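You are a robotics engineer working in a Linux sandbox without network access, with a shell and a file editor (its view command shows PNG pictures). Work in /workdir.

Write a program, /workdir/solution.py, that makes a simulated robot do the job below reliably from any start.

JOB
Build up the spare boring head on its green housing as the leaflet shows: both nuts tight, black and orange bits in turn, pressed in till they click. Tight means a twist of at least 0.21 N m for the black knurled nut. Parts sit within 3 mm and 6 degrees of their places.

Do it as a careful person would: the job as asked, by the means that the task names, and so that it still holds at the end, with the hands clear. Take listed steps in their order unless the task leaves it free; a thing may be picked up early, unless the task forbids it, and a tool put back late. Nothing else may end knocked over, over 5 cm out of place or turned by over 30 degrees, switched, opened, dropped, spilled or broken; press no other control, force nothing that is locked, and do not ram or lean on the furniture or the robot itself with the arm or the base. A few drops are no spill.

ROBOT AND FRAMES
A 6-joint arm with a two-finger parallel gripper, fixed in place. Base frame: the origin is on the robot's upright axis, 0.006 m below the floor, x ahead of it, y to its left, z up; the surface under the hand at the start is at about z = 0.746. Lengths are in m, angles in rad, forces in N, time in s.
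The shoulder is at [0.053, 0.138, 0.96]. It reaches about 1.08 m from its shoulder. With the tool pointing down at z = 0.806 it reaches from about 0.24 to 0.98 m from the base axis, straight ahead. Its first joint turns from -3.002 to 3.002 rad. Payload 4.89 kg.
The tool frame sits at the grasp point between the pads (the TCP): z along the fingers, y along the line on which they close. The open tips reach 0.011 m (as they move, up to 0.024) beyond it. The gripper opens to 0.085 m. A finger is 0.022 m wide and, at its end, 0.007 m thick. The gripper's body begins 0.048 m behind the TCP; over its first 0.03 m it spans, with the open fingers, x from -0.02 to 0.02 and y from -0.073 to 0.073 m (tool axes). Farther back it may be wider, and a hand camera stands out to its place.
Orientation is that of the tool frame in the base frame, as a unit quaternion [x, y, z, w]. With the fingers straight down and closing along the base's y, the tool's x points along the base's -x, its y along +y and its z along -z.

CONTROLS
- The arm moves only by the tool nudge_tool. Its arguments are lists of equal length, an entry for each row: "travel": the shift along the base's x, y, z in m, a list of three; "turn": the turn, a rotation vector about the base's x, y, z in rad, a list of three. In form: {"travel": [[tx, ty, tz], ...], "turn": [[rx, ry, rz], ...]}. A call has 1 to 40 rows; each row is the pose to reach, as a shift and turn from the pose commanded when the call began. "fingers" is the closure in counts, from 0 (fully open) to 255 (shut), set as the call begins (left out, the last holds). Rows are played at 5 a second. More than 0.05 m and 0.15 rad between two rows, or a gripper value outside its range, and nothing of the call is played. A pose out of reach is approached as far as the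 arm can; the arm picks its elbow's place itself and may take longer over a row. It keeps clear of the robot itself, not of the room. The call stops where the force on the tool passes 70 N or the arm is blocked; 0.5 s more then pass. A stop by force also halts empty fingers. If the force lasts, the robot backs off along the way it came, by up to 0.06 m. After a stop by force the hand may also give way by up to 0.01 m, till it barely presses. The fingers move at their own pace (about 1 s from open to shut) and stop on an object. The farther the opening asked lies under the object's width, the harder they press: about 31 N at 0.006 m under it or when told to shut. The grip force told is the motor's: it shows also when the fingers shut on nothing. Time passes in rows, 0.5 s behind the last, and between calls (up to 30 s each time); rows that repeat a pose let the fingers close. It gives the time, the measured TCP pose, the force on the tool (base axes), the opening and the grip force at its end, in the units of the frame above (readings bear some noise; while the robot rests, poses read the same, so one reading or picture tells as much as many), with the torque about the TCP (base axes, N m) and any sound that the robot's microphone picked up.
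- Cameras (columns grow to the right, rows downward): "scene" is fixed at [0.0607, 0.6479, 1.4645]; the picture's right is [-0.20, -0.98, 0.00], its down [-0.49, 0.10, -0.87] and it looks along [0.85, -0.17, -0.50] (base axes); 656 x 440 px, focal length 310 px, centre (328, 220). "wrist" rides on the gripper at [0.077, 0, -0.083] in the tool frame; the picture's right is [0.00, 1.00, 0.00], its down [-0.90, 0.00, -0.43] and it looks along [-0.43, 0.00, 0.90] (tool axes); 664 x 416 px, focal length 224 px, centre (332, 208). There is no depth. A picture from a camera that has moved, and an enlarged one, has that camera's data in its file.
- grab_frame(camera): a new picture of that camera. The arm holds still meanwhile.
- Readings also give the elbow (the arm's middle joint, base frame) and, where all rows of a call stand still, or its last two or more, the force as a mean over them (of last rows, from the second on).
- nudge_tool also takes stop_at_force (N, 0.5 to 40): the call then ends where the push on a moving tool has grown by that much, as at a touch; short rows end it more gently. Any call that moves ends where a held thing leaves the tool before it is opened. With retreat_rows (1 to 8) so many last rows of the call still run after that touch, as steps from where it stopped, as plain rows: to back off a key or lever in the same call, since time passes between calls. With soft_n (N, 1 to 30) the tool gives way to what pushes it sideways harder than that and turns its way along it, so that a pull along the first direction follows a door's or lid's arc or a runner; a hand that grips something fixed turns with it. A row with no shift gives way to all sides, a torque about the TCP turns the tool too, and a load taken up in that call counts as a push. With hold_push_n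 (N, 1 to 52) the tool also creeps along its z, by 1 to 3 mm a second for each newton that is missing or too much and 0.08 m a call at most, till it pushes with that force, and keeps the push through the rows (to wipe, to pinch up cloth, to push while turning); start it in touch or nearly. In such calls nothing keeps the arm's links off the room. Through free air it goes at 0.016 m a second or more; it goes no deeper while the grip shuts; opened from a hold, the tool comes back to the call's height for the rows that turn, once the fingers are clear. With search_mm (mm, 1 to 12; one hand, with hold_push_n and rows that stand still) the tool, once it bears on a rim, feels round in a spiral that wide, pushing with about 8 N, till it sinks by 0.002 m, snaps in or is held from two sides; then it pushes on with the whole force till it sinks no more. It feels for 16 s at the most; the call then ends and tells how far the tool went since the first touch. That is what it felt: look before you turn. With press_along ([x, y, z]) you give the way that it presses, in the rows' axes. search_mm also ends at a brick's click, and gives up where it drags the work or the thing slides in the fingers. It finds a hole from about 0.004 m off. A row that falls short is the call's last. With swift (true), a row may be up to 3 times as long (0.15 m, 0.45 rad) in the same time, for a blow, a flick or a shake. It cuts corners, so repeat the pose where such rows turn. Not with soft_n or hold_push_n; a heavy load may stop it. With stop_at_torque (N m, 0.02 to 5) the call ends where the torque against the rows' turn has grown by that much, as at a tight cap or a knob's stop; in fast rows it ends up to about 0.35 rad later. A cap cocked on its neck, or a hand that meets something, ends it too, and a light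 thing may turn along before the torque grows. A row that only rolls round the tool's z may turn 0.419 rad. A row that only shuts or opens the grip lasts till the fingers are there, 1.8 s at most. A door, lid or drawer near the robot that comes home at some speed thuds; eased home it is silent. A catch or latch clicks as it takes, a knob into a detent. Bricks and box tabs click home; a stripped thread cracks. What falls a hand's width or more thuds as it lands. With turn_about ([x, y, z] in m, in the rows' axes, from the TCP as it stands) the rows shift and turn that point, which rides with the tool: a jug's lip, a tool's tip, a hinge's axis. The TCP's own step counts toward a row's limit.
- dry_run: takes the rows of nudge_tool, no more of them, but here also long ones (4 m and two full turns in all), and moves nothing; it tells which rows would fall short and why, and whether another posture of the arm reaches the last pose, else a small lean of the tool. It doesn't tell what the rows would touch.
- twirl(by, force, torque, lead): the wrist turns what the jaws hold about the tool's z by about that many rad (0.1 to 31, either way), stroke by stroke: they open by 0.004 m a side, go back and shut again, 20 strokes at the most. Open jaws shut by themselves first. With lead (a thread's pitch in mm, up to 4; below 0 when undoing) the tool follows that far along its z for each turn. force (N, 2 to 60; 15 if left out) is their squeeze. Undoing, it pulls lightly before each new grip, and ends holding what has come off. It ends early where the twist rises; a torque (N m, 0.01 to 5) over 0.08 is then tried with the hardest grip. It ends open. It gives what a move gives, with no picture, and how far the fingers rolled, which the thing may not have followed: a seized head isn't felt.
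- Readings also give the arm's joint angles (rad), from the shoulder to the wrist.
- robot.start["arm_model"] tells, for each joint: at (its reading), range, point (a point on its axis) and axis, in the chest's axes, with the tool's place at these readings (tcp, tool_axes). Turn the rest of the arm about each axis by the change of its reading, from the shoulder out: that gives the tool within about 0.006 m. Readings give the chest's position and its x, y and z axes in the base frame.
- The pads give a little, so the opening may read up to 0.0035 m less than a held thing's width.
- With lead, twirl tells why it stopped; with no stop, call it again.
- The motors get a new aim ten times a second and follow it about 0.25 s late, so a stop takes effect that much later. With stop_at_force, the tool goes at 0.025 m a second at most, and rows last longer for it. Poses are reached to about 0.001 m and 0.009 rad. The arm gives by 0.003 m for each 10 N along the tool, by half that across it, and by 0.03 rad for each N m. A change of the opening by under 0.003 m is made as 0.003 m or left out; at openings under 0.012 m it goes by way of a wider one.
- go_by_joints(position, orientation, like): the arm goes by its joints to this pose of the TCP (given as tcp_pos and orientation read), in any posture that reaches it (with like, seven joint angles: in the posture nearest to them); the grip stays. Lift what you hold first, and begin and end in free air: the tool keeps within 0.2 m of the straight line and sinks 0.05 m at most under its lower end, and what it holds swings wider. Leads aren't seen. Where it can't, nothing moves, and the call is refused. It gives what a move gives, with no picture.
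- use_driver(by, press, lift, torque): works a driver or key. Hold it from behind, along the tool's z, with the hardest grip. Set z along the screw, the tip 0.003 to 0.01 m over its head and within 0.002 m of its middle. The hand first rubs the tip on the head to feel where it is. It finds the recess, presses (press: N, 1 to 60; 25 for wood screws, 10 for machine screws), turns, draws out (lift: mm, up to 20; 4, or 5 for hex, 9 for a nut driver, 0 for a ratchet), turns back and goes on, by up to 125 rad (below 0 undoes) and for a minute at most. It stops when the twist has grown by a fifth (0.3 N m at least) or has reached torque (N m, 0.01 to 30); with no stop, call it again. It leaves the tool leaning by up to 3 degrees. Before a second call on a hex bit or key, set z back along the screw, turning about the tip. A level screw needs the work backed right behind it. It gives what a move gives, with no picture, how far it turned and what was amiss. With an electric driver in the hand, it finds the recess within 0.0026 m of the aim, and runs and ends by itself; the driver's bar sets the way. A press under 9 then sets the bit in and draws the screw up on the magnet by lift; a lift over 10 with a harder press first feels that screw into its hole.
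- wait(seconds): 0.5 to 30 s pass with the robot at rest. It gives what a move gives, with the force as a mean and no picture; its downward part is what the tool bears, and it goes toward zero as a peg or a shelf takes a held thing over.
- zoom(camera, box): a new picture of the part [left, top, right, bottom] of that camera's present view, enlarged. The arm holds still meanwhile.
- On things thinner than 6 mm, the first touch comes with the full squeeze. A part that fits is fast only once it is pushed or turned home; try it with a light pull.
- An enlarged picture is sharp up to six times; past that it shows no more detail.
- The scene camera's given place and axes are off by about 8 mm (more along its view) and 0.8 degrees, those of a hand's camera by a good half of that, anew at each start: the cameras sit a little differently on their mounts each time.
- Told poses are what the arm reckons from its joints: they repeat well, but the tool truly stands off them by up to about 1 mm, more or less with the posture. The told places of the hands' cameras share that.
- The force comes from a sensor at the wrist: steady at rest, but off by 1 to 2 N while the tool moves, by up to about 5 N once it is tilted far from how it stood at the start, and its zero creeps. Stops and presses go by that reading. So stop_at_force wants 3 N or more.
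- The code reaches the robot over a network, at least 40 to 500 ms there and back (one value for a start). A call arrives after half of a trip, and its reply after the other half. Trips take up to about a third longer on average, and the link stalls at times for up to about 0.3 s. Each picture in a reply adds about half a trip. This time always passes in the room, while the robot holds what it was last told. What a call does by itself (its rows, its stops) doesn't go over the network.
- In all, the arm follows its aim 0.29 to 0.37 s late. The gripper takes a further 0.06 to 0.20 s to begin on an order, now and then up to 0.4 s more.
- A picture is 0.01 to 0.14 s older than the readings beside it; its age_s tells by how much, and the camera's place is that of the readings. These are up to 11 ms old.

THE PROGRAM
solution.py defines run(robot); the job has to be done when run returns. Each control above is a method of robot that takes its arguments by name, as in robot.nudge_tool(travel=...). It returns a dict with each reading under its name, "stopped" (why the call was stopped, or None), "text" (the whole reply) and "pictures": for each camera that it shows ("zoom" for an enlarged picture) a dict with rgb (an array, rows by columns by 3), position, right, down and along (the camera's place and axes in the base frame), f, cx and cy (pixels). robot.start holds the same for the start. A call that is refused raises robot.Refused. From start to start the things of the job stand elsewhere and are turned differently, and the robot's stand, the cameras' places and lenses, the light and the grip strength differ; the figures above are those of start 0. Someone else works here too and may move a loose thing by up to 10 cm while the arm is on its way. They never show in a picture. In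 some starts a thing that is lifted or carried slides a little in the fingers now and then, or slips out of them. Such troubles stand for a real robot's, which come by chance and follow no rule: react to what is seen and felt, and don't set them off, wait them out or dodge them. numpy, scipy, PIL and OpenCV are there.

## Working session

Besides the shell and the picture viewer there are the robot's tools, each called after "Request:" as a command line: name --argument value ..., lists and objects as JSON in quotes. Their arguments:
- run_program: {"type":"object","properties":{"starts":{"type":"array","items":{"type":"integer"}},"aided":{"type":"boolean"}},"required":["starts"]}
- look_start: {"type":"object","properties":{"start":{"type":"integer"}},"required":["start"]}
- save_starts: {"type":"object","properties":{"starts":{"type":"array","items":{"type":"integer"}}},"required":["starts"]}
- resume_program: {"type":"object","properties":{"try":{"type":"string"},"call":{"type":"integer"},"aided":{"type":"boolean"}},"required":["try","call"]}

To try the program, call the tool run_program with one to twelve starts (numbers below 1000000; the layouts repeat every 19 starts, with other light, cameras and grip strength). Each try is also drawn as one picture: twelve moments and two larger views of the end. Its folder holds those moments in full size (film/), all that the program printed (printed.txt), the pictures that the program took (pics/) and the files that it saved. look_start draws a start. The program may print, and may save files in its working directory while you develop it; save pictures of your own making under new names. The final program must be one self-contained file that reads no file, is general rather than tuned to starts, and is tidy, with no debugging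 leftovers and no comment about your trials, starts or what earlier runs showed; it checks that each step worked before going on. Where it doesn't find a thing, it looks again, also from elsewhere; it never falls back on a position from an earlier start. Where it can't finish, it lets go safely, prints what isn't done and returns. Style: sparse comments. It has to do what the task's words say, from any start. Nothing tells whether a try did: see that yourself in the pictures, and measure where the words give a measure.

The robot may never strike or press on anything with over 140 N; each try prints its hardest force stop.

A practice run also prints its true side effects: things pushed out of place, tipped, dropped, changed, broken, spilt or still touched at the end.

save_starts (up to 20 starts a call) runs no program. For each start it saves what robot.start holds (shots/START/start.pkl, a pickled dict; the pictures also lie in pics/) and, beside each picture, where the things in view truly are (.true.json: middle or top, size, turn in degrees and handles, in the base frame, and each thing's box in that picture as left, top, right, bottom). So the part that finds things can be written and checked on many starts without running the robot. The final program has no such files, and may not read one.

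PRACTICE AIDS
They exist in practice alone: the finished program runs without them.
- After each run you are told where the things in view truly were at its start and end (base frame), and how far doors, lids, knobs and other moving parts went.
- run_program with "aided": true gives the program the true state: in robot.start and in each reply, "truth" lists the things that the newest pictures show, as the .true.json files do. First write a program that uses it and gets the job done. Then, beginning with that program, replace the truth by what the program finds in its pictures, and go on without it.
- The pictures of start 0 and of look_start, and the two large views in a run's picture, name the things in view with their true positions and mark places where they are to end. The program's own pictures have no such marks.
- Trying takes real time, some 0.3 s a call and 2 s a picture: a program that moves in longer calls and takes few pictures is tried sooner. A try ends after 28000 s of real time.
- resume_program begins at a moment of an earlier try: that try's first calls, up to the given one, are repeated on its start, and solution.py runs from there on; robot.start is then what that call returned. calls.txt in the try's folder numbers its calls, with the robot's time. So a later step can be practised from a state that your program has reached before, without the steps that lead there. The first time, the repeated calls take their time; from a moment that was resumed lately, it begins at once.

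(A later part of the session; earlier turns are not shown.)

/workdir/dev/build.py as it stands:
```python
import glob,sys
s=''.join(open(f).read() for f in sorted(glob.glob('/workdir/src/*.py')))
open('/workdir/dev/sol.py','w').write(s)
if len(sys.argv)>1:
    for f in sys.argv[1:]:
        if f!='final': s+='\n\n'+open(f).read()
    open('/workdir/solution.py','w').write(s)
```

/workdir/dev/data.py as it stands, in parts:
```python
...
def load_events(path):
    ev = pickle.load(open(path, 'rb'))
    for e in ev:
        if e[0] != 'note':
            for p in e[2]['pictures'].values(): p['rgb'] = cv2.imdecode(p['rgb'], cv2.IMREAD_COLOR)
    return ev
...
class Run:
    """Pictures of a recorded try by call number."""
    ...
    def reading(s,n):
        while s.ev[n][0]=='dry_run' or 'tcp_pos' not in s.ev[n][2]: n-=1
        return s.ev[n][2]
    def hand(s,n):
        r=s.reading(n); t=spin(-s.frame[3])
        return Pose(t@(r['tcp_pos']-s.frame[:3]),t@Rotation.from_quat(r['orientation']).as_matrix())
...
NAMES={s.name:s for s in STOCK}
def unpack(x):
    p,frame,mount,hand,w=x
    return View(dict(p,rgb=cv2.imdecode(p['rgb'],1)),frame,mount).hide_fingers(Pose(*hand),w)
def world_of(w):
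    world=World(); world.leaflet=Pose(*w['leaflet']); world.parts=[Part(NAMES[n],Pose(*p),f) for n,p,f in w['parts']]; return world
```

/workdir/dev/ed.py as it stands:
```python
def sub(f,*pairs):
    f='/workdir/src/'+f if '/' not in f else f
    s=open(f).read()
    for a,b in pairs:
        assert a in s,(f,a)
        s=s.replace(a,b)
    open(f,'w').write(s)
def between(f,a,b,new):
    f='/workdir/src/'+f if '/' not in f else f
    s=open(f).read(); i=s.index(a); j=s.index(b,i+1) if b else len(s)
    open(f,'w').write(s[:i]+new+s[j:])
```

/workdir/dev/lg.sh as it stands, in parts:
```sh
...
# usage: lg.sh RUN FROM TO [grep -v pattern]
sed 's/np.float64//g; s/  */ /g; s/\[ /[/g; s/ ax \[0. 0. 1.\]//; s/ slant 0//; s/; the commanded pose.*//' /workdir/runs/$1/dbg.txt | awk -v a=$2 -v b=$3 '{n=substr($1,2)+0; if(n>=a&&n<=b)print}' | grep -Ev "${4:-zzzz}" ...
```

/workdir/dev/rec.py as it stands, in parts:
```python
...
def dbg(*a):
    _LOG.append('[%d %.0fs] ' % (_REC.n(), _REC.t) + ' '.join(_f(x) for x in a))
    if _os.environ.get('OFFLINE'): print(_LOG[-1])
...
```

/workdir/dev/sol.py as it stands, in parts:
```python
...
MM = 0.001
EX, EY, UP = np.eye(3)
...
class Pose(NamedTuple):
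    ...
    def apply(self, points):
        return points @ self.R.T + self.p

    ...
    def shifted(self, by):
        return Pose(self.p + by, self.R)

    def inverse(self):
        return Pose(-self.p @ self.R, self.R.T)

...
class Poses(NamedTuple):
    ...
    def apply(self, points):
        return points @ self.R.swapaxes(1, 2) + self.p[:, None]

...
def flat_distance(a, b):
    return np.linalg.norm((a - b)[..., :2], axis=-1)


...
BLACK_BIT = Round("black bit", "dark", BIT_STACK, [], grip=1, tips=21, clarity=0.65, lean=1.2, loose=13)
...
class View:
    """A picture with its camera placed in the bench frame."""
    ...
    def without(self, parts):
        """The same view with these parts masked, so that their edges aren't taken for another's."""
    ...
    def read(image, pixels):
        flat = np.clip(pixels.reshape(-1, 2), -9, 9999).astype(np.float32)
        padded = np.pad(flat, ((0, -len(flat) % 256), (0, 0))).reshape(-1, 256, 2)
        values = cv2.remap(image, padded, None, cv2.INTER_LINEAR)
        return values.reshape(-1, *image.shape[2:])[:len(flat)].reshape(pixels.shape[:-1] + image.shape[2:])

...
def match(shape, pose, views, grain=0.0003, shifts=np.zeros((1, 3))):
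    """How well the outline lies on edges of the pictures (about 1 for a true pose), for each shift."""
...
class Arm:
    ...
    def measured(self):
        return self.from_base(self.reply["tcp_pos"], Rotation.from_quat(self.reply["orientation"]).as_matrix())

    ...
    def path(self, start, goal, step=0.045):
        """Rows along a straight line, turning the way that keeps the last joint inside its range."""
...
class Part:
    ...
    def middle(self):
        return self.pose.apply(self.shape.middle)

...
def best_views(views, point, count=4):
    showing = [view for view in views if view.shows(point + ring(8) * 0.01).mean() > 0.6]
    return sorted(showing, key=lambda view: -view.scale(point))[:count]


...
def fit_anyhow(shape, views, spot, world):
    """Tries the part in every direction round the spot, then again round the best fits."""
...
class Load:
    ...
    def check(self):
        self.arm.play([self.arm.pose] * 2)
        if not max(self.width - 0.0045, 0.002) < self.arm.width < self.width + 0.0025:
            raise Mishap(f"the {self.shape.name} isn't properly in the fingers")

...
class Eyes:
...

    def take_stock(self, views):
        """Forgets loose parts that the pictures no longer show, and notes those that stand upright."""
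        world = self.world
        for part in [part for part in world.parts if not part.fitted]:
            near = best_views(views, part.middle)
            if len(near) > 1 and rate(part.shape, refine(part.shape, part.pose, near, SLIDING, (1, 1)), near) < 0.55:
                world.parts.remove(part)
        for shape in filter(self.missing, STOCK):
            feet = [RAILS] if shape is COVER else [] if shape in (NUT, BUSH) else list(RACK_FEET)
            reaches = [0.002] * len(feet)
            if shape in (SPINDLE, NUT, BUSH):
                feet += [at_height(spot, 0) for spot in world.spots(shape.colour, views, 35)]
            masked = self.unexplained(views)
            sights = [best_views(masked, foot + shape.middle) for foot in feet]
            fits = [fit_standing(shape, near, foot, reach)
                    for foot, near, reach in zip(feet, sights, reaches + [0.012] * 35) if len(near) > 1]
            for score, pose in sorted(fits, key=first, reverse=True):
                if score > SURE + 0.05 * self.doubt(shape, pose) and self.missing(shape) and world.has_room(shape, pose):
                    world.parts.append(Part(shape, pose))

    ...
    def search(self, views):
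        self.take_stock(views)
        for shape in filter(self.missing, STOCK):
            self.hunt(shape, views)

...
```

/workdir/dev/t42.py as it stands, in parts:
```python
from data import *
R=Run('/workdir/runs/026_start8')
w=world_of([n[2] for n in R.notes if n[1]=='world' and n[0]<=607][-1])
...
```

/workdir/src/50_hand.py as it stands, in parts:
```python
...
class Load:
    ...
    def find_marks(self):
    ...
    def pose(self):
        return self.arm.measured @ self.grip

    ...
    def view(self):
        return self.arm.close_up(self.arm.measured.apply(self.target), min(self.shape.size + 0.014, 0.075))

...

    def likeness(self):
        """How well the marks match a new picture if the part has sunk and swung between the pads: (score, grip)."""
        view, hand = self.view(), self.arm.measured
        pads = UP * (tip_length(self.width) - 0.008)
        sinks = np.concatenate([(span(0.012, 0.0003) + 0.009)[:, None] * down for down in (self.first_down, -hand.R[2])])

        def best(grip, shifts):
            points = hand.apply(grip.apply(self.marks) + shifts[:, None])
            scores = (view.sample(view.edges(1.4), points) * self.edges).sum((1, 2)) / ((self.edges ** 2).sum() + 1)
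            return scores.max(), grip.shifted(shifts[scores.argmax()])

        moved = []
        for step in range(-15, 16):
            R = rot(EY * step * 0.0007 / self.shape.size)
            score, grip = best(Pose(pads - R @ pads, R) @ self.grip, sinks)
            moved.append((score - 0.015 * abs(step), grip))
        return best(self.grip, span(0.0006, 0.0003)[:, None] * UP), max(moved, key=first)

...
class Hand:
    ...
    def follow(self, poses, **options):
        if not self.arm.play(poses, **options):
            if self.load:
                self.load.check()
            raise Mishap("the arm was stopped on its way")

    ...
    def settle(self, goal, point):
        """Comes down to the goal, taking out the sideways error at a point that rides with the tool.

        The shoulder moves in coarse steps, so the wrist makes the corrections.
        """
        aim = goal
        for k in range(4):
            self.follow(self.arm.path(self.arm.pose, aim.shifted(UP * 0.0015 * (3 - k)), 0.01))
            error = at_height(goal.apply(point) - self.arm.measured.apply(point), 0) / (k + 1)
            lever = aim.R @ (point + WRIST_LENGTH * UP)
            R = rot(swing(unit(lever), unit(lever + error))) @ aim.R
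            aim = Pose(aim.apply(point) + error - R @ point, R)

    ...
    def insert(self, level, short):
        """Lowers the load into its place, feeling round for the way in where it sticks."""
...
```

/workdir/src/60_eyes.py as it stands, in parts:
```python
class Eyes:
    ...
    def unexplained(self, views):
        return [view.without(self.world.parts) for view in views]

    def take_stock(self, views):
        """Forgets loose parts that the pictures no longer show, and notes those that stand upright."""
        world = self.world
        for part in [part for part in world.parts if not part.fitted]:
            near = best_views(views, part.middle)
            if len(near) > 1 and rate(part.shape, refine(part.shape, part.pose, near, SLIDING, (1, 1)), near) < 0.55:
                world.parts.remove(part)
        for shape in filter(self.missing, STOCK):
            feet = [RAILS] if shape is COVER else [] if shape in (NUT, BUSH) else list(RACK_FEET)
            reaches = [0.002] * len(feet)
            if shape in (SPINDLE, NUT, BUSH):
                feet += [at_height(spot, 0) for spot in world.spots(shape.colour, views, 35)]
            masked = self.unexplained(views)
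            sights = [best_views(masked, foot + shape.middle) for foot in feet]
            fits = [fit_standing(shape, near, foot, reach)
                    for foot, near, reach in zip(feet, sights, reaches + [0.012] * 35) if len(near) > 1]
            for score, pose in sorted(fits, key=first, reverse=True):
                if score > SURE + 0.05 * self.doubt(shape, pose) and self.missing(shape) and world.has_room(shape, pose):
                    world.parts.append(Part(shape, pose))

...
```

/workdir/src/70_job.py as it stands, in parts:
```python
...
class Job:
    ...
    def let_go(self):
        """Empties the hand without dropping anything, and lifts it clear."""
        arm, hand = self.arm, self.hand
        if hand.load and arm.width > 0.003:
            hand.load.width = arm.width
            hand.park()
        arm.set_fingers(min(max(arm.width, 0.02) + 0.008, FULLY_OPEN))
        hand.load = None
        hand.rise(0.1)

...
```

View /workdir/a.png

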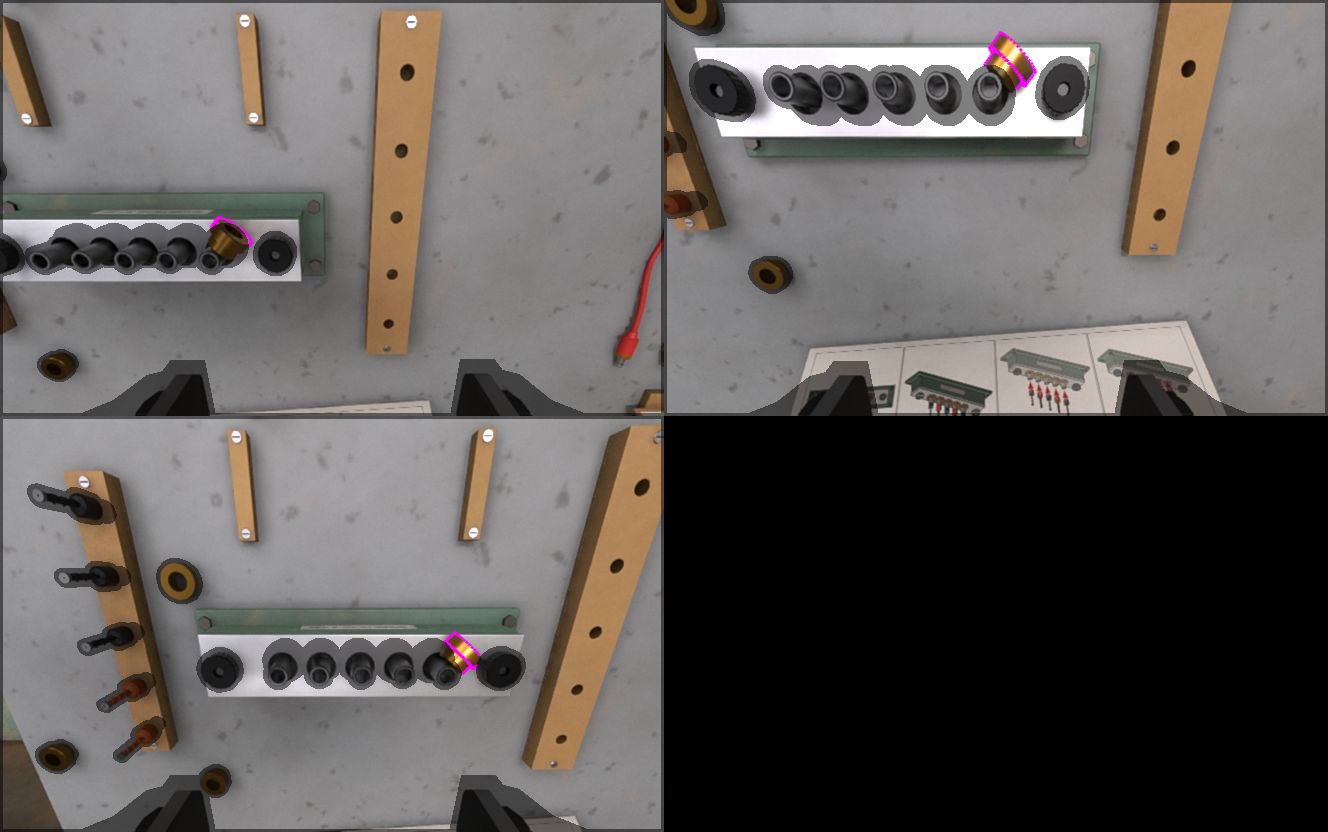

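```bash
cd /workdir && ls -la dev | awk '{print $5,$9}' | tr '\n' ';'; grep -h " inspect " runs/0{16,17,18,19,20,21,22,23,24,25,26}_*/dbg.txt | grep -v nothing | awk '{print $4}' | sort | uniq -c; grep -H " inspect " runs/0{16,17,18,19,20,25,26}_*/dbg.txt | grep -E "bush|orange" | grep -v nothing | sed 's/  */ /g; s/runs.//; s/.dbg.txt//' | cut -c1-150
```

```text
 ;4096 .;4096 ..;640 ba0.npz;1666 ba0.py;2111 base0.py;3353688 body.npy;41991926 body.pkl;272 build.py;142336720 cases_013_014.pkl;4176 data.py;1057 drop.py;1167 drop2.py;1222 drop3.py;367 ed.py;4525 exp1.py;3412 exp2.py;1163 exp3.py;1308 exp4.py;1452 exp5.py;21711 flips.pkl;1753 geo1.py;464 geo2.py;659 geo3.py;686 geo4.py;972 geo5.py;292 lg.sh;2896 rec.py;254 replay.py;81165 sol.py;499 t1.py;1004 t10.py;564 t11.py;1206 t12.py;1827 t13.py;786 t14.py;797 t15.py;492 t16.py;992 t17.py;1837 t18.py;630 t19.py;1148 t2.py;1177 t20.py;576 t21.py;609 t22.py;597 t23.py;778 t24.py;2005 t25.py;767 t26.py;907 t27.py;1631 t28.py;2169 t3.py;604 t30.py;1231 t31.py;765 t32.py;1187 t33.py;619 t34.py;526 t4.py;532 t40.py;359 t41.py;803 t42.py;1314 t5.py;1371 t6.py;886 t7.py;2798 t8.py;1881 t9.py;571 t_fix.py;3086 trace.py;2299 vis0.py;51294 worlds.pkl;     15 black
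     26 bush
     27 cover
     33 nut
     17 orange
     61 spindle
016_start100:[716 1386s] inspect bush [0.0654 0.1331 0.0164] 0.87 ([ 52. 135.9 14.7] ax [0.967 0.252 0.026]) {'bush': 1}
016_start105:[89 76s] inspect bush [ 0.355 -0.0293 0.011 ] 1.06 ([353.3 -31.3 0.8] ax [0.044 0.023 0.999]) {'bush': 1}
016_start105:[525 938s] inspect bush [ 0.2998 -0.0208 0.0168] 0.87 ([299.5 -10.8 14.6] ax [ 0.006 -1. 0.007]) {'bush': 1}
016_start106:[659 1216s] inspect bush [0.3108 0.1623 0.0155] 0.84 ([299.3 163.9 14.9] ax [ 0.966 -0.258 0. ]) {'bush': 1}
018_start0:[305 358s] inspect bush [0.3002 0.036 0.0155] 0.71 ([298.1 26.4 14.8] ax [0.002 1. 0.025]) {'bush': 1}
018_start0:[347 406s] inspect bush [0.3106 0.028 0.0151] 0.79 ([299.9 24.8 14.9] ax [ 0.972 0.235 -0.012]) {'bush': 1}
018_start0:[451 544s] inspect orange bit [0.2101 0.028 0.0362] 1.01 ([210. 28.2 4.8] ax [-0.001 -0.003 1. ]) {'orange bit': 1}
018_start0:[470 570s] inspect orange bit [0.21 0.0281 0.0362] 1.0 ([210.1 28. 4.9] ax [-0.001 -0.003 1. ]) {'orange bit': 1}
018_start0:[489 595s] inspect orange bit [0.2101 0.0279 0.0362] 1.0 ([210. 28. 4.9] ax [-0.001 -0.001 1. ]) {'orange bit': 1}
018_start0:[508 621s] inspect orange bit [0.21 0.0279 0.0362] 0.98 ([210.1 28. 4.8] ax [-0.002 -0. 1. ]) {'orange bit': 1}
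018_start0:[527 646s] inspect orange bit [0.2101 0.028 0.0362] 0.99 ([210.2 27.8 5. ] ax [-0.001 -0.001 1. ]) {'orange bit': 1}
018_start4:[285 338s] inspect bush [0.3063 0.1057 0.0151] 0.82 ([301.1 96.1 14.3] ax [0.501 0.866 0.001]) {'bush': 1}
018_start4:[327 389s] inspect bush [0.3081 0.1028 0.0143] 0.83 ([301.6 94.1 14.3] ax [0.562 0.827 0.005]) {'bush': 1}
018_start4:[454 552s] inspect orange bit [0.2953 0.0521 0.0164] 0.93 ([266.9 67.3 7.7] ax [ 0.968 -0.252 0.009]) {'orange bit': 1}
018_start4:[502 605s] inspect orange bit [0.1403 0.1027 0.0075] 0.85 ([122.7 129. 7.8] ax [ 0.54 -0.842 0.001]) {'orange bit': 1}
019_start102:[608 1104s] inspect bush [ 0.0307 -0.1152 0.0156] 0.85 ([ 19.3 -118. 14.9] ax [ 1. -0.006 -0.006]) {'bush': 1}
025_start12:[949 2019s] inspect orange bit [0.0583 0.0723 0.0069] 0.96 ([30.3 58.3 8.3] ax [ 0.892 0.452 -0.001]) {'orange bit': 1}
025_start16:[860 1400s] inspect bush [ 0.0306 -0.1489 0.0144] 0.73 ([ 30.8 -140.6 22.8] ax [ 0.019 -0.732 -0.681]) {'bush': 2}
025_start16:[873 1419s] inspect bush [ 0.0327 -0.1714 0.0071] 1.0 ([ 33.2 -171.6 17.5] ax [-0.003 0.023 -1. ]) {'bush': 1}
025_start16:[917 1475s] inspect bush [-0.365 -0.0567 0.0152] 0.87 ([-364.8 -45. 14.6] ax [ 0.003 -1. -0.003]) {'bush': 1}
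025_start16:[1021 1608s] inspect bush [-0.3622 -0.0348 0.0157] 0.82 ([-362.8 -47.2 15.2] ax [ 0.265 0.964 -0.006]) {'bush': 1}
025_start3:[750 1456s] inspect bush [ 0.0111 -0.0184 0.0766] 0.76 ([ 3.7 -10.1 77.2] ax [ 0.65 -0.76 -0.007]) {'bush': 1}
025_start3:[919 1713s] inspect bush [0.079 0.1299 0.0148] 0.76 ([ 90.4 130.5 14.9] ax [-1. -0.005 -0.012]) {'bush': 1}
025_start3:[1173 2099s] inspect orange bit [-0.0216 0.0681 0.0091] 0.81 ([-30.1 97.5 5.2] ax [ 0.27 -0.953 0.14 ]) {'orange bit': 1}
025_start3:[1215 2169s] inspect orange bit [0.1199 0.122 0.0078] 0.9 ([ 89.7 130.1 7.6] ax [ 0.966 -0.257 0.005]) {'orange bit': 1}
025_start4:[1086 1666s] inspect bush [0.0785 0.1298 0.0155] 0.79 ([ 90.2 130.7 14.9] ax [-1. -0.007 -0.01 ]) {'bush': 1}
025_start4:[1269 1890s] inspect orange bit [0.0406 0.1295 0.0072] 0.93 ([ 66.7 145.5 7.6] ax [-0.845 -0.535 0.009]) {'orange bit': 1}
025_start5:[731 1270s] inspect bush [-0.0287 0.0123 0.0849] 0.73 ([-30.5 8.1 76.5] ax [ 0.61 0.793 -0.011]) {'bush': 1}
025_start5:[1067 1713s] inspect orange bit [-0.1383 0.1376 0.0082] 0.9 ([-128.9 167.9 7.1] ax [-0.336 -0.942 -0.004]) {'orange bit': 1}
025_start5:[1109 1769s] inspect orange bit [-0.3648 -0.0763 0.0072] 0.94 ([-365.1 -45.2 7.5] ax [ 0.004 -1. 0.002]) {'orange bit': 1}
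026_start11:[751 1238s] inspect bush [ 0.0793 -0.1795 0.0153] 0.77 ([ 71. -169. 15.1] ax [ 0.652 -0.758 -0.013]) {'bush': 1}
026_start11:[946 1464s] inspect bush [0.0788 0.1292 0.0146] 0.78 ([ 89.9 106.4 14.9] ax [-1. 0.012 0.013]) {'bush': 1}
026_start11:[1215 1815s] inspect orange bit [0.0873 0.0139 0.0938] 1.01 ([87.1 13.3 62.5] ax [ 0.001 -0.003 1. ]) {'orange bit': 1}
026_start12:[878 1908s] inspect bush [-0.0259 0.1328 0.0156] 0.83 ([-14.9 128.4 15.3] ax [-0.965 0.264 -0.001]) {'bush': 1}
026_start12:[1347 2752s] inspect orange bit [0.1546 0.075 0.0073] 0.91 ([154.8 106.2 7.9] ax [-0.014 -1. 0.002]) {'orange bit': 1}
026_start4:[883 1401s] inspect bush [-0.0303 0.1836 0.0145] 0.88 ([-40.8 183.2 11. ] ax [ 0.929 -0.031 0.368]) {'bush': 1}
026_start4:[1049 1602s] inspect bush [-0.0038 -0.115 0.0157] 0.87 ([ -15.4 -117.5 14.8] ax [ 1. -0.01 -0.008]) {'bush': 1}
```

```bash
cd /workdir && cat > dev/t43.py <<'E'
from data import *
import re,os
cases=[]
for d in sorted(glob.glob('/workdir/runs/0[12][0-9]_*')):
    if d[14:17] not in('016','019','020','025','026'): continue
    L=open(d+'/dbg.txt').read().replace('np.float64','').split('\n'); R=None
    for i,l in enumerate(L):
        if 'MISHAP' in l and 'properly' in l and 'cover' not in l:
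            name=re.search(r'MISHAP the (.*) isn',l).group(1); n0=int(l[1:].split()[0]); n1=None; truth=None
            for m in L[i+1:]:
                if '> pick' in m or 'MISHAP' in m: break
                if 'take_stock' in m and n1 is None: n1=int(m[1:].split()[0])
                if 'inspect '+name in m and 'nothing' not in m:
                    g=re.search(r'\(\[(.*?)\] ax \[(.*?)\]',m); truth=np.array(g.group(1).split(),float)*MM+np.array(g.group(2).split(),float)*NAMES[name].middle[2]; break
            if d.endswith('026_start8') and name=='bush' and n0<600: truth=np.array([-.078,-.012,.077])
            if truth is None or n1 is None: continue
            R=R or Run(d)
            ws=[n[2] for n in R.notes if n[1]=='world' and n[0]<=n1]
            vs=[n for n in range(n0,n1+1) if R.ev[n][0]=='zoom'][-3:]
            cases.append((d[14:],n1,name,truth,ws[-1],[(next(iter(R.ev[n][2]['pictures'].values())),R.frame,R.mount,tuple(R.hand(n)),R.reading(n)['width']) for n in vs]))
pickle.dump(cases,open('hunts.pkl','wb'))
print(len(cases),[(c[2],np.round(c[3]*1000).tolist()) for c in cases if c[3][2]>.04])
E
cat > dev/t44.py <<'E'
from data import *
import time
from multiprocessing import Pool
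cases=pickle.load(open('hunts.pkl','rb'))
W0=View.without
def one(c):
    d,n,name,truth,w,vs=c; shape=NAMES[name]; world=world_of(w); views=[unpack(v) for v in vs]; out='%s %d %s %s'%(d,n,name,np.round(truth*1000))
    for var in 'ACB':
        if var=='B' and shape.colour=='dark': continue
        View.without=(lambda s,parts: W0(s,[p for p in parts if p.shape.colour==shape.colour])) if var=='B' else W0
        masked=[v.without(world.parts) for v in views]
        spots=world.spots(shape.colour,views,10)
        sights=[(s,best_views(masked,s,3) if var=='A' else [v.without(world.parts) for v in best_views(views,s,3)]) for s in spots]
        fits=[fit_anyhow(shape,near,s,world) for s,near in sights if len(near)>1]
        leads=sorted([(sc-.02*r,p) for r,(sc,p) in enumerate(fits) if sc>.35],key=first,reverse=True)
        e=[np.linalg.norm(p.apply(shape.middle)-truth) for _,p in leads]
        hit=[k for k,x in enumerate(e) if x<.025]
        out+=' | %s spot %s '%(var,[k for k,s in enumerate(spots) if flat_distance(s,truth)<.025][:1])+('rank %d %.2f e%.0f'%(hit[0],leads[hit[0]][0],e[hit[0]]*1000) if hit else 'MISS')+' /%d'%len(leads)
    View.without=W0
    return out
if __name__=='__main__':
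    cv2.setNumThreads(1)
    for o in Pool(2).imap(one,cases): print(o,flush=True)
E
cd dev && python3 t43.py && time OMP_NUM_THREADS=1 OPENBLAS_NUM_THREADS=1 python3 t44.py
```

```text
Traceback (most recent call last):
  File "/workdir/dev/t43.py", line 6, in <module>
    L=open(d+'/dbg.txt').read().replace('np.float64','').split('\n'); R=None
      ~~~~^^^^^^^^^^^^^^
FileNotFoundError: [Errno 2] No such file or directory: '/workdir/runs/016_start101/dbg.txt'
```

```bash
cd /workdir/dev && sed -i "s/    if d\[14:17\] not in('016','019','020','025','026'): continue/    if d[14:17] not in('016','019','020','025','026') or not os.path.exists(d+'\/dbg.txt'): continue/" t43.py && python3 t43.py && time OMP_NUM_THREADS=1 OPENBLAS_NUM_THREADS=1 python3 t44.py
```

```text
0 []
Still running in the background as job /tmp/bash_jobs.1000/db405ab87a3d (pid 2061).
```

```bash
kill -- -$(cat /tmp/bash_jobs.1000/db405ab87a3d/pid); cd /workdir/dev; python3 - <<'E'
import glob
d=sorted(glob.glob('/workdir/runs/0[12][0-9]_*')); print(d[:3],d[0][14:17])
E
grep -A6 "MISHAP" ../runs/026_start11/dbg.txt | head -12 | cut -c1-200
```

```text
['/workdir/runs/010_start0', '/workdir/runs/010_start10', '/workdir/runs/010_start11'] 010
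[97 95s] > recover MISHAP the spindle isn't properly in the fingers ([ 71.6 -11.  152.7] yaw 74 slant 0) 0.0
[108 106s] heights None None None None None [0.12 0.11 0.05 0.05 0.04]
[120 115s] take_stock missing {'spindle': 1}
[132 150s] inspect spindle [ 0.0477 -0.1001  0.0921] 0.46 nothing {'spindle': 1}
[145 172s] inspect spindle [ 0.0562 -0.0903  0.0678] 0.5 nothing {'spindle': 1}
[158 194s] inspect spindle [-0.0071 -0.0999  0.0951] 0.38 nothing {'spindle': 1}
[198 233s] take_stock missing {'spindle': 1}
--
[456 558s] > recover MISHAP the nut isn't properly in the fingers ([-141.4   -9.   120.2] yaw 137 slant 0) 0.0
[475 578s] heights None None [0.05 0.06]
[487 588s] take_stock missing {'nut': 1}
[499 620s] inspect nut [-0.1789 -0.0365  0.0118] 0.83 ([-166.8  -31.7   14. ] ax [-0.917 -0.399  0.021]) {'nut': 1}
```

```bash
cd /workdir/dev && sed -i "s/'cover' not in l/'the cover' not in l/" t43.py && python3 t43.py && python3 - <<'E'
s=open('t44.py').read()
s=s.replace("    for o in Pool(2).imap(one,cases): print(o,flush=True)","    for c in cases[int(sys.argv[1])::2]: print(one(c),flush=True)").replace("from multiprocessing import Pool\n","")
open('t44.py','w').write(s)
E
export OMP_NUM_THREADS=1 OPENBLAS_NUM_THREADS=1; (python3 t44.py 0 > /tmp/o0 2>&1 & sleep 3; python3 t44.py 1 > /tmp/o1 2>&1; wait); cat /tmp/o0 /tmp/o1 | sed 's/  */ /g' | sort
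```

```text
40 [('black bit', [74.0, -25.0, 93.0]), ('spindle', [65.0, 10.0, 57.0]), ('spindle', [-14.0, -0.0, 53.0]), ('bush', [11.0, -19.0, 77.0]), ('spindle', [-54.0, 1.0, 54.0]), ('spindle', [46.0, -9.0, 68.0]), ('spindle', [26.0, 2.0, 54.0]), ('bush', [-24.0, 17.0, 76.0]), ('black bit', [91.0, 13.0, 68.0]), ('spindle', [-44.0, -12.0, 67.0]), ('spindle', [-35.0, -6.0, 68.0]), ('spindle', [56.0, 4.0, 53.0]), ('orange bit', [87.0, 13.0, 94.0]), ('spindle', [-42.0, 3.0, 52.0]), ('spindle', [-38.0, -4.0, 54.0]), ('bush', [-78.0, -12.0, 77.0])]
Still running in the background as job /tmp/bash_jobs.1000/a52ca40ca20c (pid 2110).
```

```bash
cat /tmp/o0 /tmp/o1 | sed 's/  */ /g' | sort
```

```text
016_start100 376 nut [39. 55. 13.] | A spot [0] rank 0 0.69 e0 /8 | C spot [0] rank 0 0.69 e0 /8
016_start106 195 spindle [-399. -109. 15.] | A spot [0] rank 0 1.17 e1 /10 | C spot [0] rank 0 1.17 e1 /10
019_start102 197 spindle [-131. 73. 15.] | A spot [0] rank 0 1.05 e1 /8 | C spot [0] rank 0 1.05 e1 /8
020_start113 237 spindle [-96. 94. 15.] | A spot [0] rank 0 0.93 e2 /10 | C spot [0] rank 0 0.93 e2 /10
025_start12 1023 black bit [ 74. -25. 93.] | A spot [0] rank 0 0.71 e7 /9 | C spot [0] rank 0 0.84 e0 /9
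025_start12 151 spindle [-62. 102. 15.] | A spot [0] rank 0 1.03 e1 /10 | C spot [0] rank 0 1.03 e1 /10
025_start12 332 spindle [-48. -86. 21.] | A spot [3] rank 3 0.66 e20 /10 | C spot [3] rank 3 0.66 e20 /10
025_start12 937 orange bit [58. 72. 8.] | A spot [0] rank 0 0.86 e1 /1 | C spot [0] rank 0 0.86 e1 /1 | B spot [0] rank 0 0.86 e1 /1
025_start16 122 spindle [65. 10. 57.] | A spot [0] rank 0 0.90 e0 /10 | C spot [0] rank 0 0.90 e0 /10
025_start16 1249 black bit [ 30. -149. 8.] | A spot [0] rank 0 1.00 e1 /7 | C spot [0] rank 0 1.00 e1 /7
025_start16 206 spindle [-14. -0. 53.] | A spot [0] rank 0 0.91 e0 /10 | C spot [0] rank 0 0.91 e0 /10
025_start16 321 spindle [-80. 152. 15.] | A spot [0] rank 0 0.99 e0 /9 | C spot [0] rank 0 0.99 e0 /9
025_start16 848 bush [ 31. -149. 15.] | A spot [0] rank 0 0.81 e1 /2 | C spot [0] rank 0 0.81 e1 /2 | B spot [0] rank 0 0.81 e1 /2
025_start3 1159 orange bit [-22. 68. 10.] | A spot [0] rank 0 0.80 e1 /1 | C spot [0] rank 0 0.80 e1 /1 | B spot [0] rank 0 0.78 e0 /1
025_start3 238 spindle [ 35. 158. 15.] | A spot [0] rank 0 0.94 e1 /10 | C spot [0] rank 0 0.94 e1 /10
025_start3 738 bush [ 11. -19. 77.] | A spot [0] rank 0 0.67 e1 /1 | C spot [0] rank 0 0.67 e1 /1 | B spot [0] rank 0 0.61 e1 /1
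025_start4 1257 orange bit [ 40. 129. 8.] | A spot [0] rank 0 0.81 e1 /1 | C spot [0] rank 0 0.81 e1 /1 | B spot [0] rank 0 0.81 e1 /1
025_start4 267 spindle [-54. 1. 54.] | A spot [0] rank 0 0.87 e0 /10 | C spot [0] rank 0 0.87 e0 /10
025_start5 1055 orange bit [-139. 138. 7.] | A spot [0] rank 0 0.78 e2 /1 | C spot [0] rank 0 0.78 e2 /1 | B spot [0] rank 0 0.78 e2 /1
025_start5 1246 black bit [91. 13. 68.] | A spot [0] rank 0 0.92 e1 /5 | C spot [0] rank 0 0.92 e1 /5
025_start5 134 spindle [46. -9. 68.] | A spot [0] rank 0 1.23 e1 /10 | C spot [0] rank 0 1.23 e1 /10
025_start5 218 spindle [26. 2. 54.] | A spot [0] rank 1 0.68 e3 /10 | C spot [0] rank 1 0.68 e3 /10
025_start5 719 bush [-24. 17. 76.] | A spot [0] rank 0 0.58 e11 /1 | C spot [0] rank 0 0.58 e11 /2 | B spot [0] rank 0 0.49 e1 /1
025_start8 180 spindle [-44. -12. 67.] | A spot [6] rank 0 1.00 e9 /10 | C spot [6] rank 0 1.00 e9 /10
025_start8 239 spindle [-35. -6. 68.] | A spot [5] rank 0 1.03 e9 /10 | C spot [5] rank 0 1.03 e9 /10
026_start11 120 spindle [56. 4. 53.] | A spot [0] rank 3 0.67 e1 /10 | C spot [0] rank 3 0.67 e1 /10
026_start11 1203 orange bit [87. 13. 94.] | A spot [0] rank 0 0.88 e1 /1 | C spot [0] rank 0 0.92 e0 /1 | B spot [0] rank 0 0.90 e1 /1
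026_start11 487 nut [-176. -36. 14.] | A spot [0] rank 0 0.69 e4 /7 | C spot [0] rank 0 0.69 e4 /7
026_start11 739 bush [ 78. -178. 15.] | A spot [0] rank 0 0.70 e2 /4 | C spot [0] rank 0 0.70 e2 /4 | B spot [0] rank 0 0.70 e2 /3
026_start12 1249 black bit [-61. 113. 8.] | A spot [0] rank 0 0.85 e1 /7 | C spot [0] rank 0 0.85 e1 /7
026_start12 1335 orange bit [154. 75. 8.] | A spot [0] rank 0 0.82 e1 /1 | C spot [0] rank 0 0.82 e1 /1 | B spot [0] rank 0 0.82 e1 /1
026_start12 151 spindle [ 19. -55. 15.] | A spot [0] rank 0 0.88 e2 /10 | C spot [0] rank 0 0.88 e2 /10
026_start12 528 nut [-172. 13. 14.] | A spot [0] rank 0 0.76 e1 /6 | C spot [0] rank 0 0.76 e1 /6
026_start2 236 spindle [-59. 136. 15.] | A spot [0] rank 0 0.77 e3 /10 | C spot [0] rank 0 0.77 e3 /10
026_start4 183 spindle [-42. 3. 52.] | A spot [0] rank 0 0.94 e1 /10 | C spot [0] rank 0 0.94 e1 /10
026_start4 238 spindle [-38. -4. 54.] | A spot [0] rank 0 0.96 e1 /10 | C spot [0] rank 0 0.96 e1 /10
026_start4 871 bush [-30. 183. 15.] | A spot [0] rank 0 0.69 e1 /1 | C spot [0] rank 0 0.69 e1 /1 | B spot [0] rank 0 0.69 e1 /1
026_start8 120 spindle [ 44. -77. 17.] | A spot [0] rank 0 1.02 e0 /10 | C spot [0] rank 0 1.02 e0 /10
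026_start8 424 nut [ 8. 212. 14.] | A spot [0] rank 0 0.68 e1 /6 | C spot [0] rank 0 0.68 e1 /6
026_start8 607 bush [-78. -12. 77.] | A spot [0] MISS /0 | C spot [0] rank 0 0.55 e8 /1 | B spot [0] rank 0 0.51 e3 /1
```

```bash
cd /workdir && cat > /tmp/e.py <<'E'
import sys; sys.path.insert(0,'/workdir/dev')
from ed import *
sub('src/60_eyes.py',
('''        masked = self.unexplained(views)
        sights = [(spot, best_views(masked, spot, 3)) for spot in self.world.spots(shape.colour, views, 10)]
        fits = [fit_anyhow(shape, near, spot, self.world) for spot, near in sights if len(near) > 1]
''','''        sights = [(spot, best_views(views, spot, 3)) for spot in self.world.spots(shape.colour, views, 10)]
        fits = [fit_anyhow(shape, self.unexplained(near), spot, self.world) for spot, near in sights if len(near) > 1]
'''))
sub('src/50_hand.py',
('''    def likeness(self):''','''    def catch(self):
        """Finds a part anew that has slid along its axis, so that the pads hold another of its sections."""
        shifts = np.arange(0, 0.7 * self.shape.height, 0.0005)[:, None] * -self.pose.R[:, 2]
        shift = shifts[match(self.shape, self.pose, [self.view()], shifts=shifts).argmax()]
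        self.grip, self.width = self.arm.measured.inverse() @ self.pose.shifted(shift), self.arm.width
        self.marks, self.edges = self.find_marks()

    def likeness(self):'''),
('''            self.follow(self.arm.path(self.arm.pose, aim.shifted(UP * 0.0015 * (3 - k)), 0.01))
''','''            self.follow(self.arm.path(self.arm.pose, aim.shifted(UP * 0.0015 * (3 - k)), 0.01), stop_at_force=12)
'''))
sub('src/70_job.py',
('''            hand.load.width = arm.width
''','''            if abs(arm.width - hand.load.width + 0.001) > 0.003:
                hand.load.catch()
'''))
E
python3 /tmp/e.py; cat > dev/t45.py <<'E'
from data import *
R=Run('/workdir/runs/026_start4')
g=Pose(*[n[2] for n in R.notes if n[1]=='take'][-1]['grip'])
for n in (1224,1236,1245):
    v=R.view(n); pose=R.hand(n)@g
    sh=np.arange(0,.7*.073,.0005)[:,None]*-pose.R[:,2]
    for gr in (.0003,.0008):
        m=match(BLACK_BIT,pose,[v],gr,shifts=sh); print(n,gr,m.argmax()/2,np.round(m[::6],2),m.max())
E
cd dev; python3 t45.py
```

```text
1224 0.0003 0.5 [ 0.49  0.07  0.01  0.14  0.11  0.08  0.21  0.13  0.11  0.   -0.1  -0.1  -0.13 -0.01 -0.07 -0.05 -0.22 -0.16] 0.4972986729053675
1224 0.0008 0.5 [ 0.5   0.21  0.09  0.19  0.16  0.16  0.19  0.21  0.17  0.01 -0.13 -0.16 -0.09 -0.04 -0.08 -0.07 -0.16 -0.16] 0.5185777869040188
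1236 0.0003 48.0 [-0.16  0.03  0.04 -0.04 -0.12  0.1   0.08  0.04  0.03  0.17  0.08  0.26  0.26  0.31  0.25  0.51  0.74  0.4 ] 0.7368422523559911
1236 0.0008 47.0 [-0.15 -0.01 -0.04 -0.11 -0.25  0.05 -0.01 -0.08 -0.06  0.17  0.14  0.27  0.35  0.42  0.39  0.68  0.81  0.61] 0.836907512709807
1245 0.0003 36.0 [-0.02  0.03  0.11  0.02  0.07  0.16  0.47  0.23  0.31  0.25  0.27  0.34  0.6   0.32  0.08  0.14  0.    0.06] 0.6014854289213776
1245 0.0008 35.5 [0.06 0.13 0.19 0.03 0.13 0.28 0.53 0.3  0.37 0.34 0.36 0.54 0.67 0.52 0.27 0.23 0.12 0.05] 0.6733820699374401
```

```bash
cd /workdir && python3 dev/build.py final && awk 'length>124{print FILENAME":"FNR": "length}' src/*.py; python3 - <<'E'
import ast,re,collections
s=open('solution.py').read(); t=ast.parse(s)
words=collections.Counter(re.findall(r'[A-Za-z_]\w*',s))
defs=set()
for n in ast.walk(t):
    if isinstance(n,(ast.FunctionDef,ast.ClassDef)): defs.add(n.name)
    if isinstance(n,ast.Name) and isinstance(n.ctx,ast.Store): defs.add(n.id)
    if isinstance(n,ast.Attribute) and isinstance(n.ctx,ast.Store): defs.add(n.attr)
    if isinstance(n,ast.alias): defs.add(n.asname or n.name)
    if isinstance(n,ast.arg): defs.add(n.arg)
print([d for d in defs if words[d]<2])
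for f in ast.walk(t):
    if isinstance(f,ast.FunctionDef):
        st={n.id for n in ast.walk(f) if isinstance(n,ast.Name) and isinstance(n.ctx,ast.Store)}|{a.arg for a in f.args.args}
        ld={n.id for n in ast.walk(f) if isinstance(n,ast.Name) and isinstance(n.ctx,ast.Load)}
        if st-ld-{'_','self'}: print(f.name,st-ld)
print(len(s.split('\n')), re.findall(r'#.*',s))
E
```

```text
src/30_view.py:96: 131
src/45_world.py:86: 125
src/50_hand.py:268: 128
['run', '__matmul__']
outline {'eye'}
1736 ["# How far the upper arm may lean back at each pan before it meets the robot's own stand", '# The fixture', "# Target along the bores, yaw in degrees, pitch, distance, and the target's offset toward the camera", '# a chamfer', '# An upturned part shows the edges of an upright one and more, so a near tie goes to it']
```

```bash
cd /workdir && awk 'length>120{print FILENAME":"FNR": "$0}' src/*.py
```

```text
src/30_view.py:96:         return {"dark": ramp(bench - blur(self.grey, 1), 0.1, 0.6) * ramp(np.hypot(red, blue), 0.3, 0.15) * ramp(red, -0.2, -0.08),
src/35_fit.py:57:             weights.append(view.read(view.free, pixels) * pull.max(1) / (pull.max(1) + 0.01) * reach * MM * scale / half)
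src/40_arm.py:55:         """For one pose or many: whether it is comfortably in reach, the last joint's angle, and points along the wrist."""
src/40_arm.py:69:         return fine, roll, np.array([wrist, wrist - 0.05 * link, knuckle, knuckle - 0.067 * side, forearm]) + self.shoulder
src/45_world.py:86:         points = grid(np.arange(low[0], high[0], 0.004), np.arange(low[1], high[1], 0.004), (0.014, 0.03, 0.05, 0.07, 0.095))
src/45_world.py:162:         if len(poses) < count and all(pose.R[:, axis] @ other.R[:, axis] < np.cos(0.008 / shape.size) for other in poses):
src/50_hand.py:140:         sinks = np.concatenate([(span(0.012, 0.0003) + 0.009)[:, None] * down for down in (self.first_down, -hand.R[2])])
src/50_hand.py:249:         estimates = costs + [crowding(self.room(poses.apply(fingertips(opening)), without).min(1)) for opening in openings]
src/50_hand.py:266:         yield from self.ranked(*(cover_grasps(pose) if shape is COVER else round_grasps(shape, pose)), shape.width, [part])
src/50_hand.py:268:             yield from self.ranked(*(hole_grasps(pose) if shape is COVER else end_grasps(shape, pose)), shape.long_grip, [part])
src/50_hand.py:386:             down = down or any(self.lay_down(k, improving) for k in range(max(rest, 1), 3) for improving in (True, False))
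src/60_eyes.py:96:                 if score > SURE + 0.05 * self.doubt(shape, pose) and self.missing(shape) and world.has_room(shape, pose):
src/60_eyes.py:108:                 score, pose = max((score, pose), fit_anyhow(shape, views, pose.apply(shape.middle), self.world), key=first)
src/70_job.py:30:             [Seat((BLACK_BIT, ORANGE_BIT)[k % 2], at_height(bore, 0.072), 0.018, 0.007) for k, bore in enumerate(BORES)]]
src/70_job.py:192:         poses = Poses.of(Pose(at_height(seat.foot, tips + tip_length(opening)), tool(yaw + askew)) for yaw in (0, np.pi))
src/70_job.py:210:             arm.go(Pose(at_height(seat.foot, lowest + 0.002 + tip_length(NUT.width)), tool(lean_and_yaw(arm.pose.R)[1])))
```

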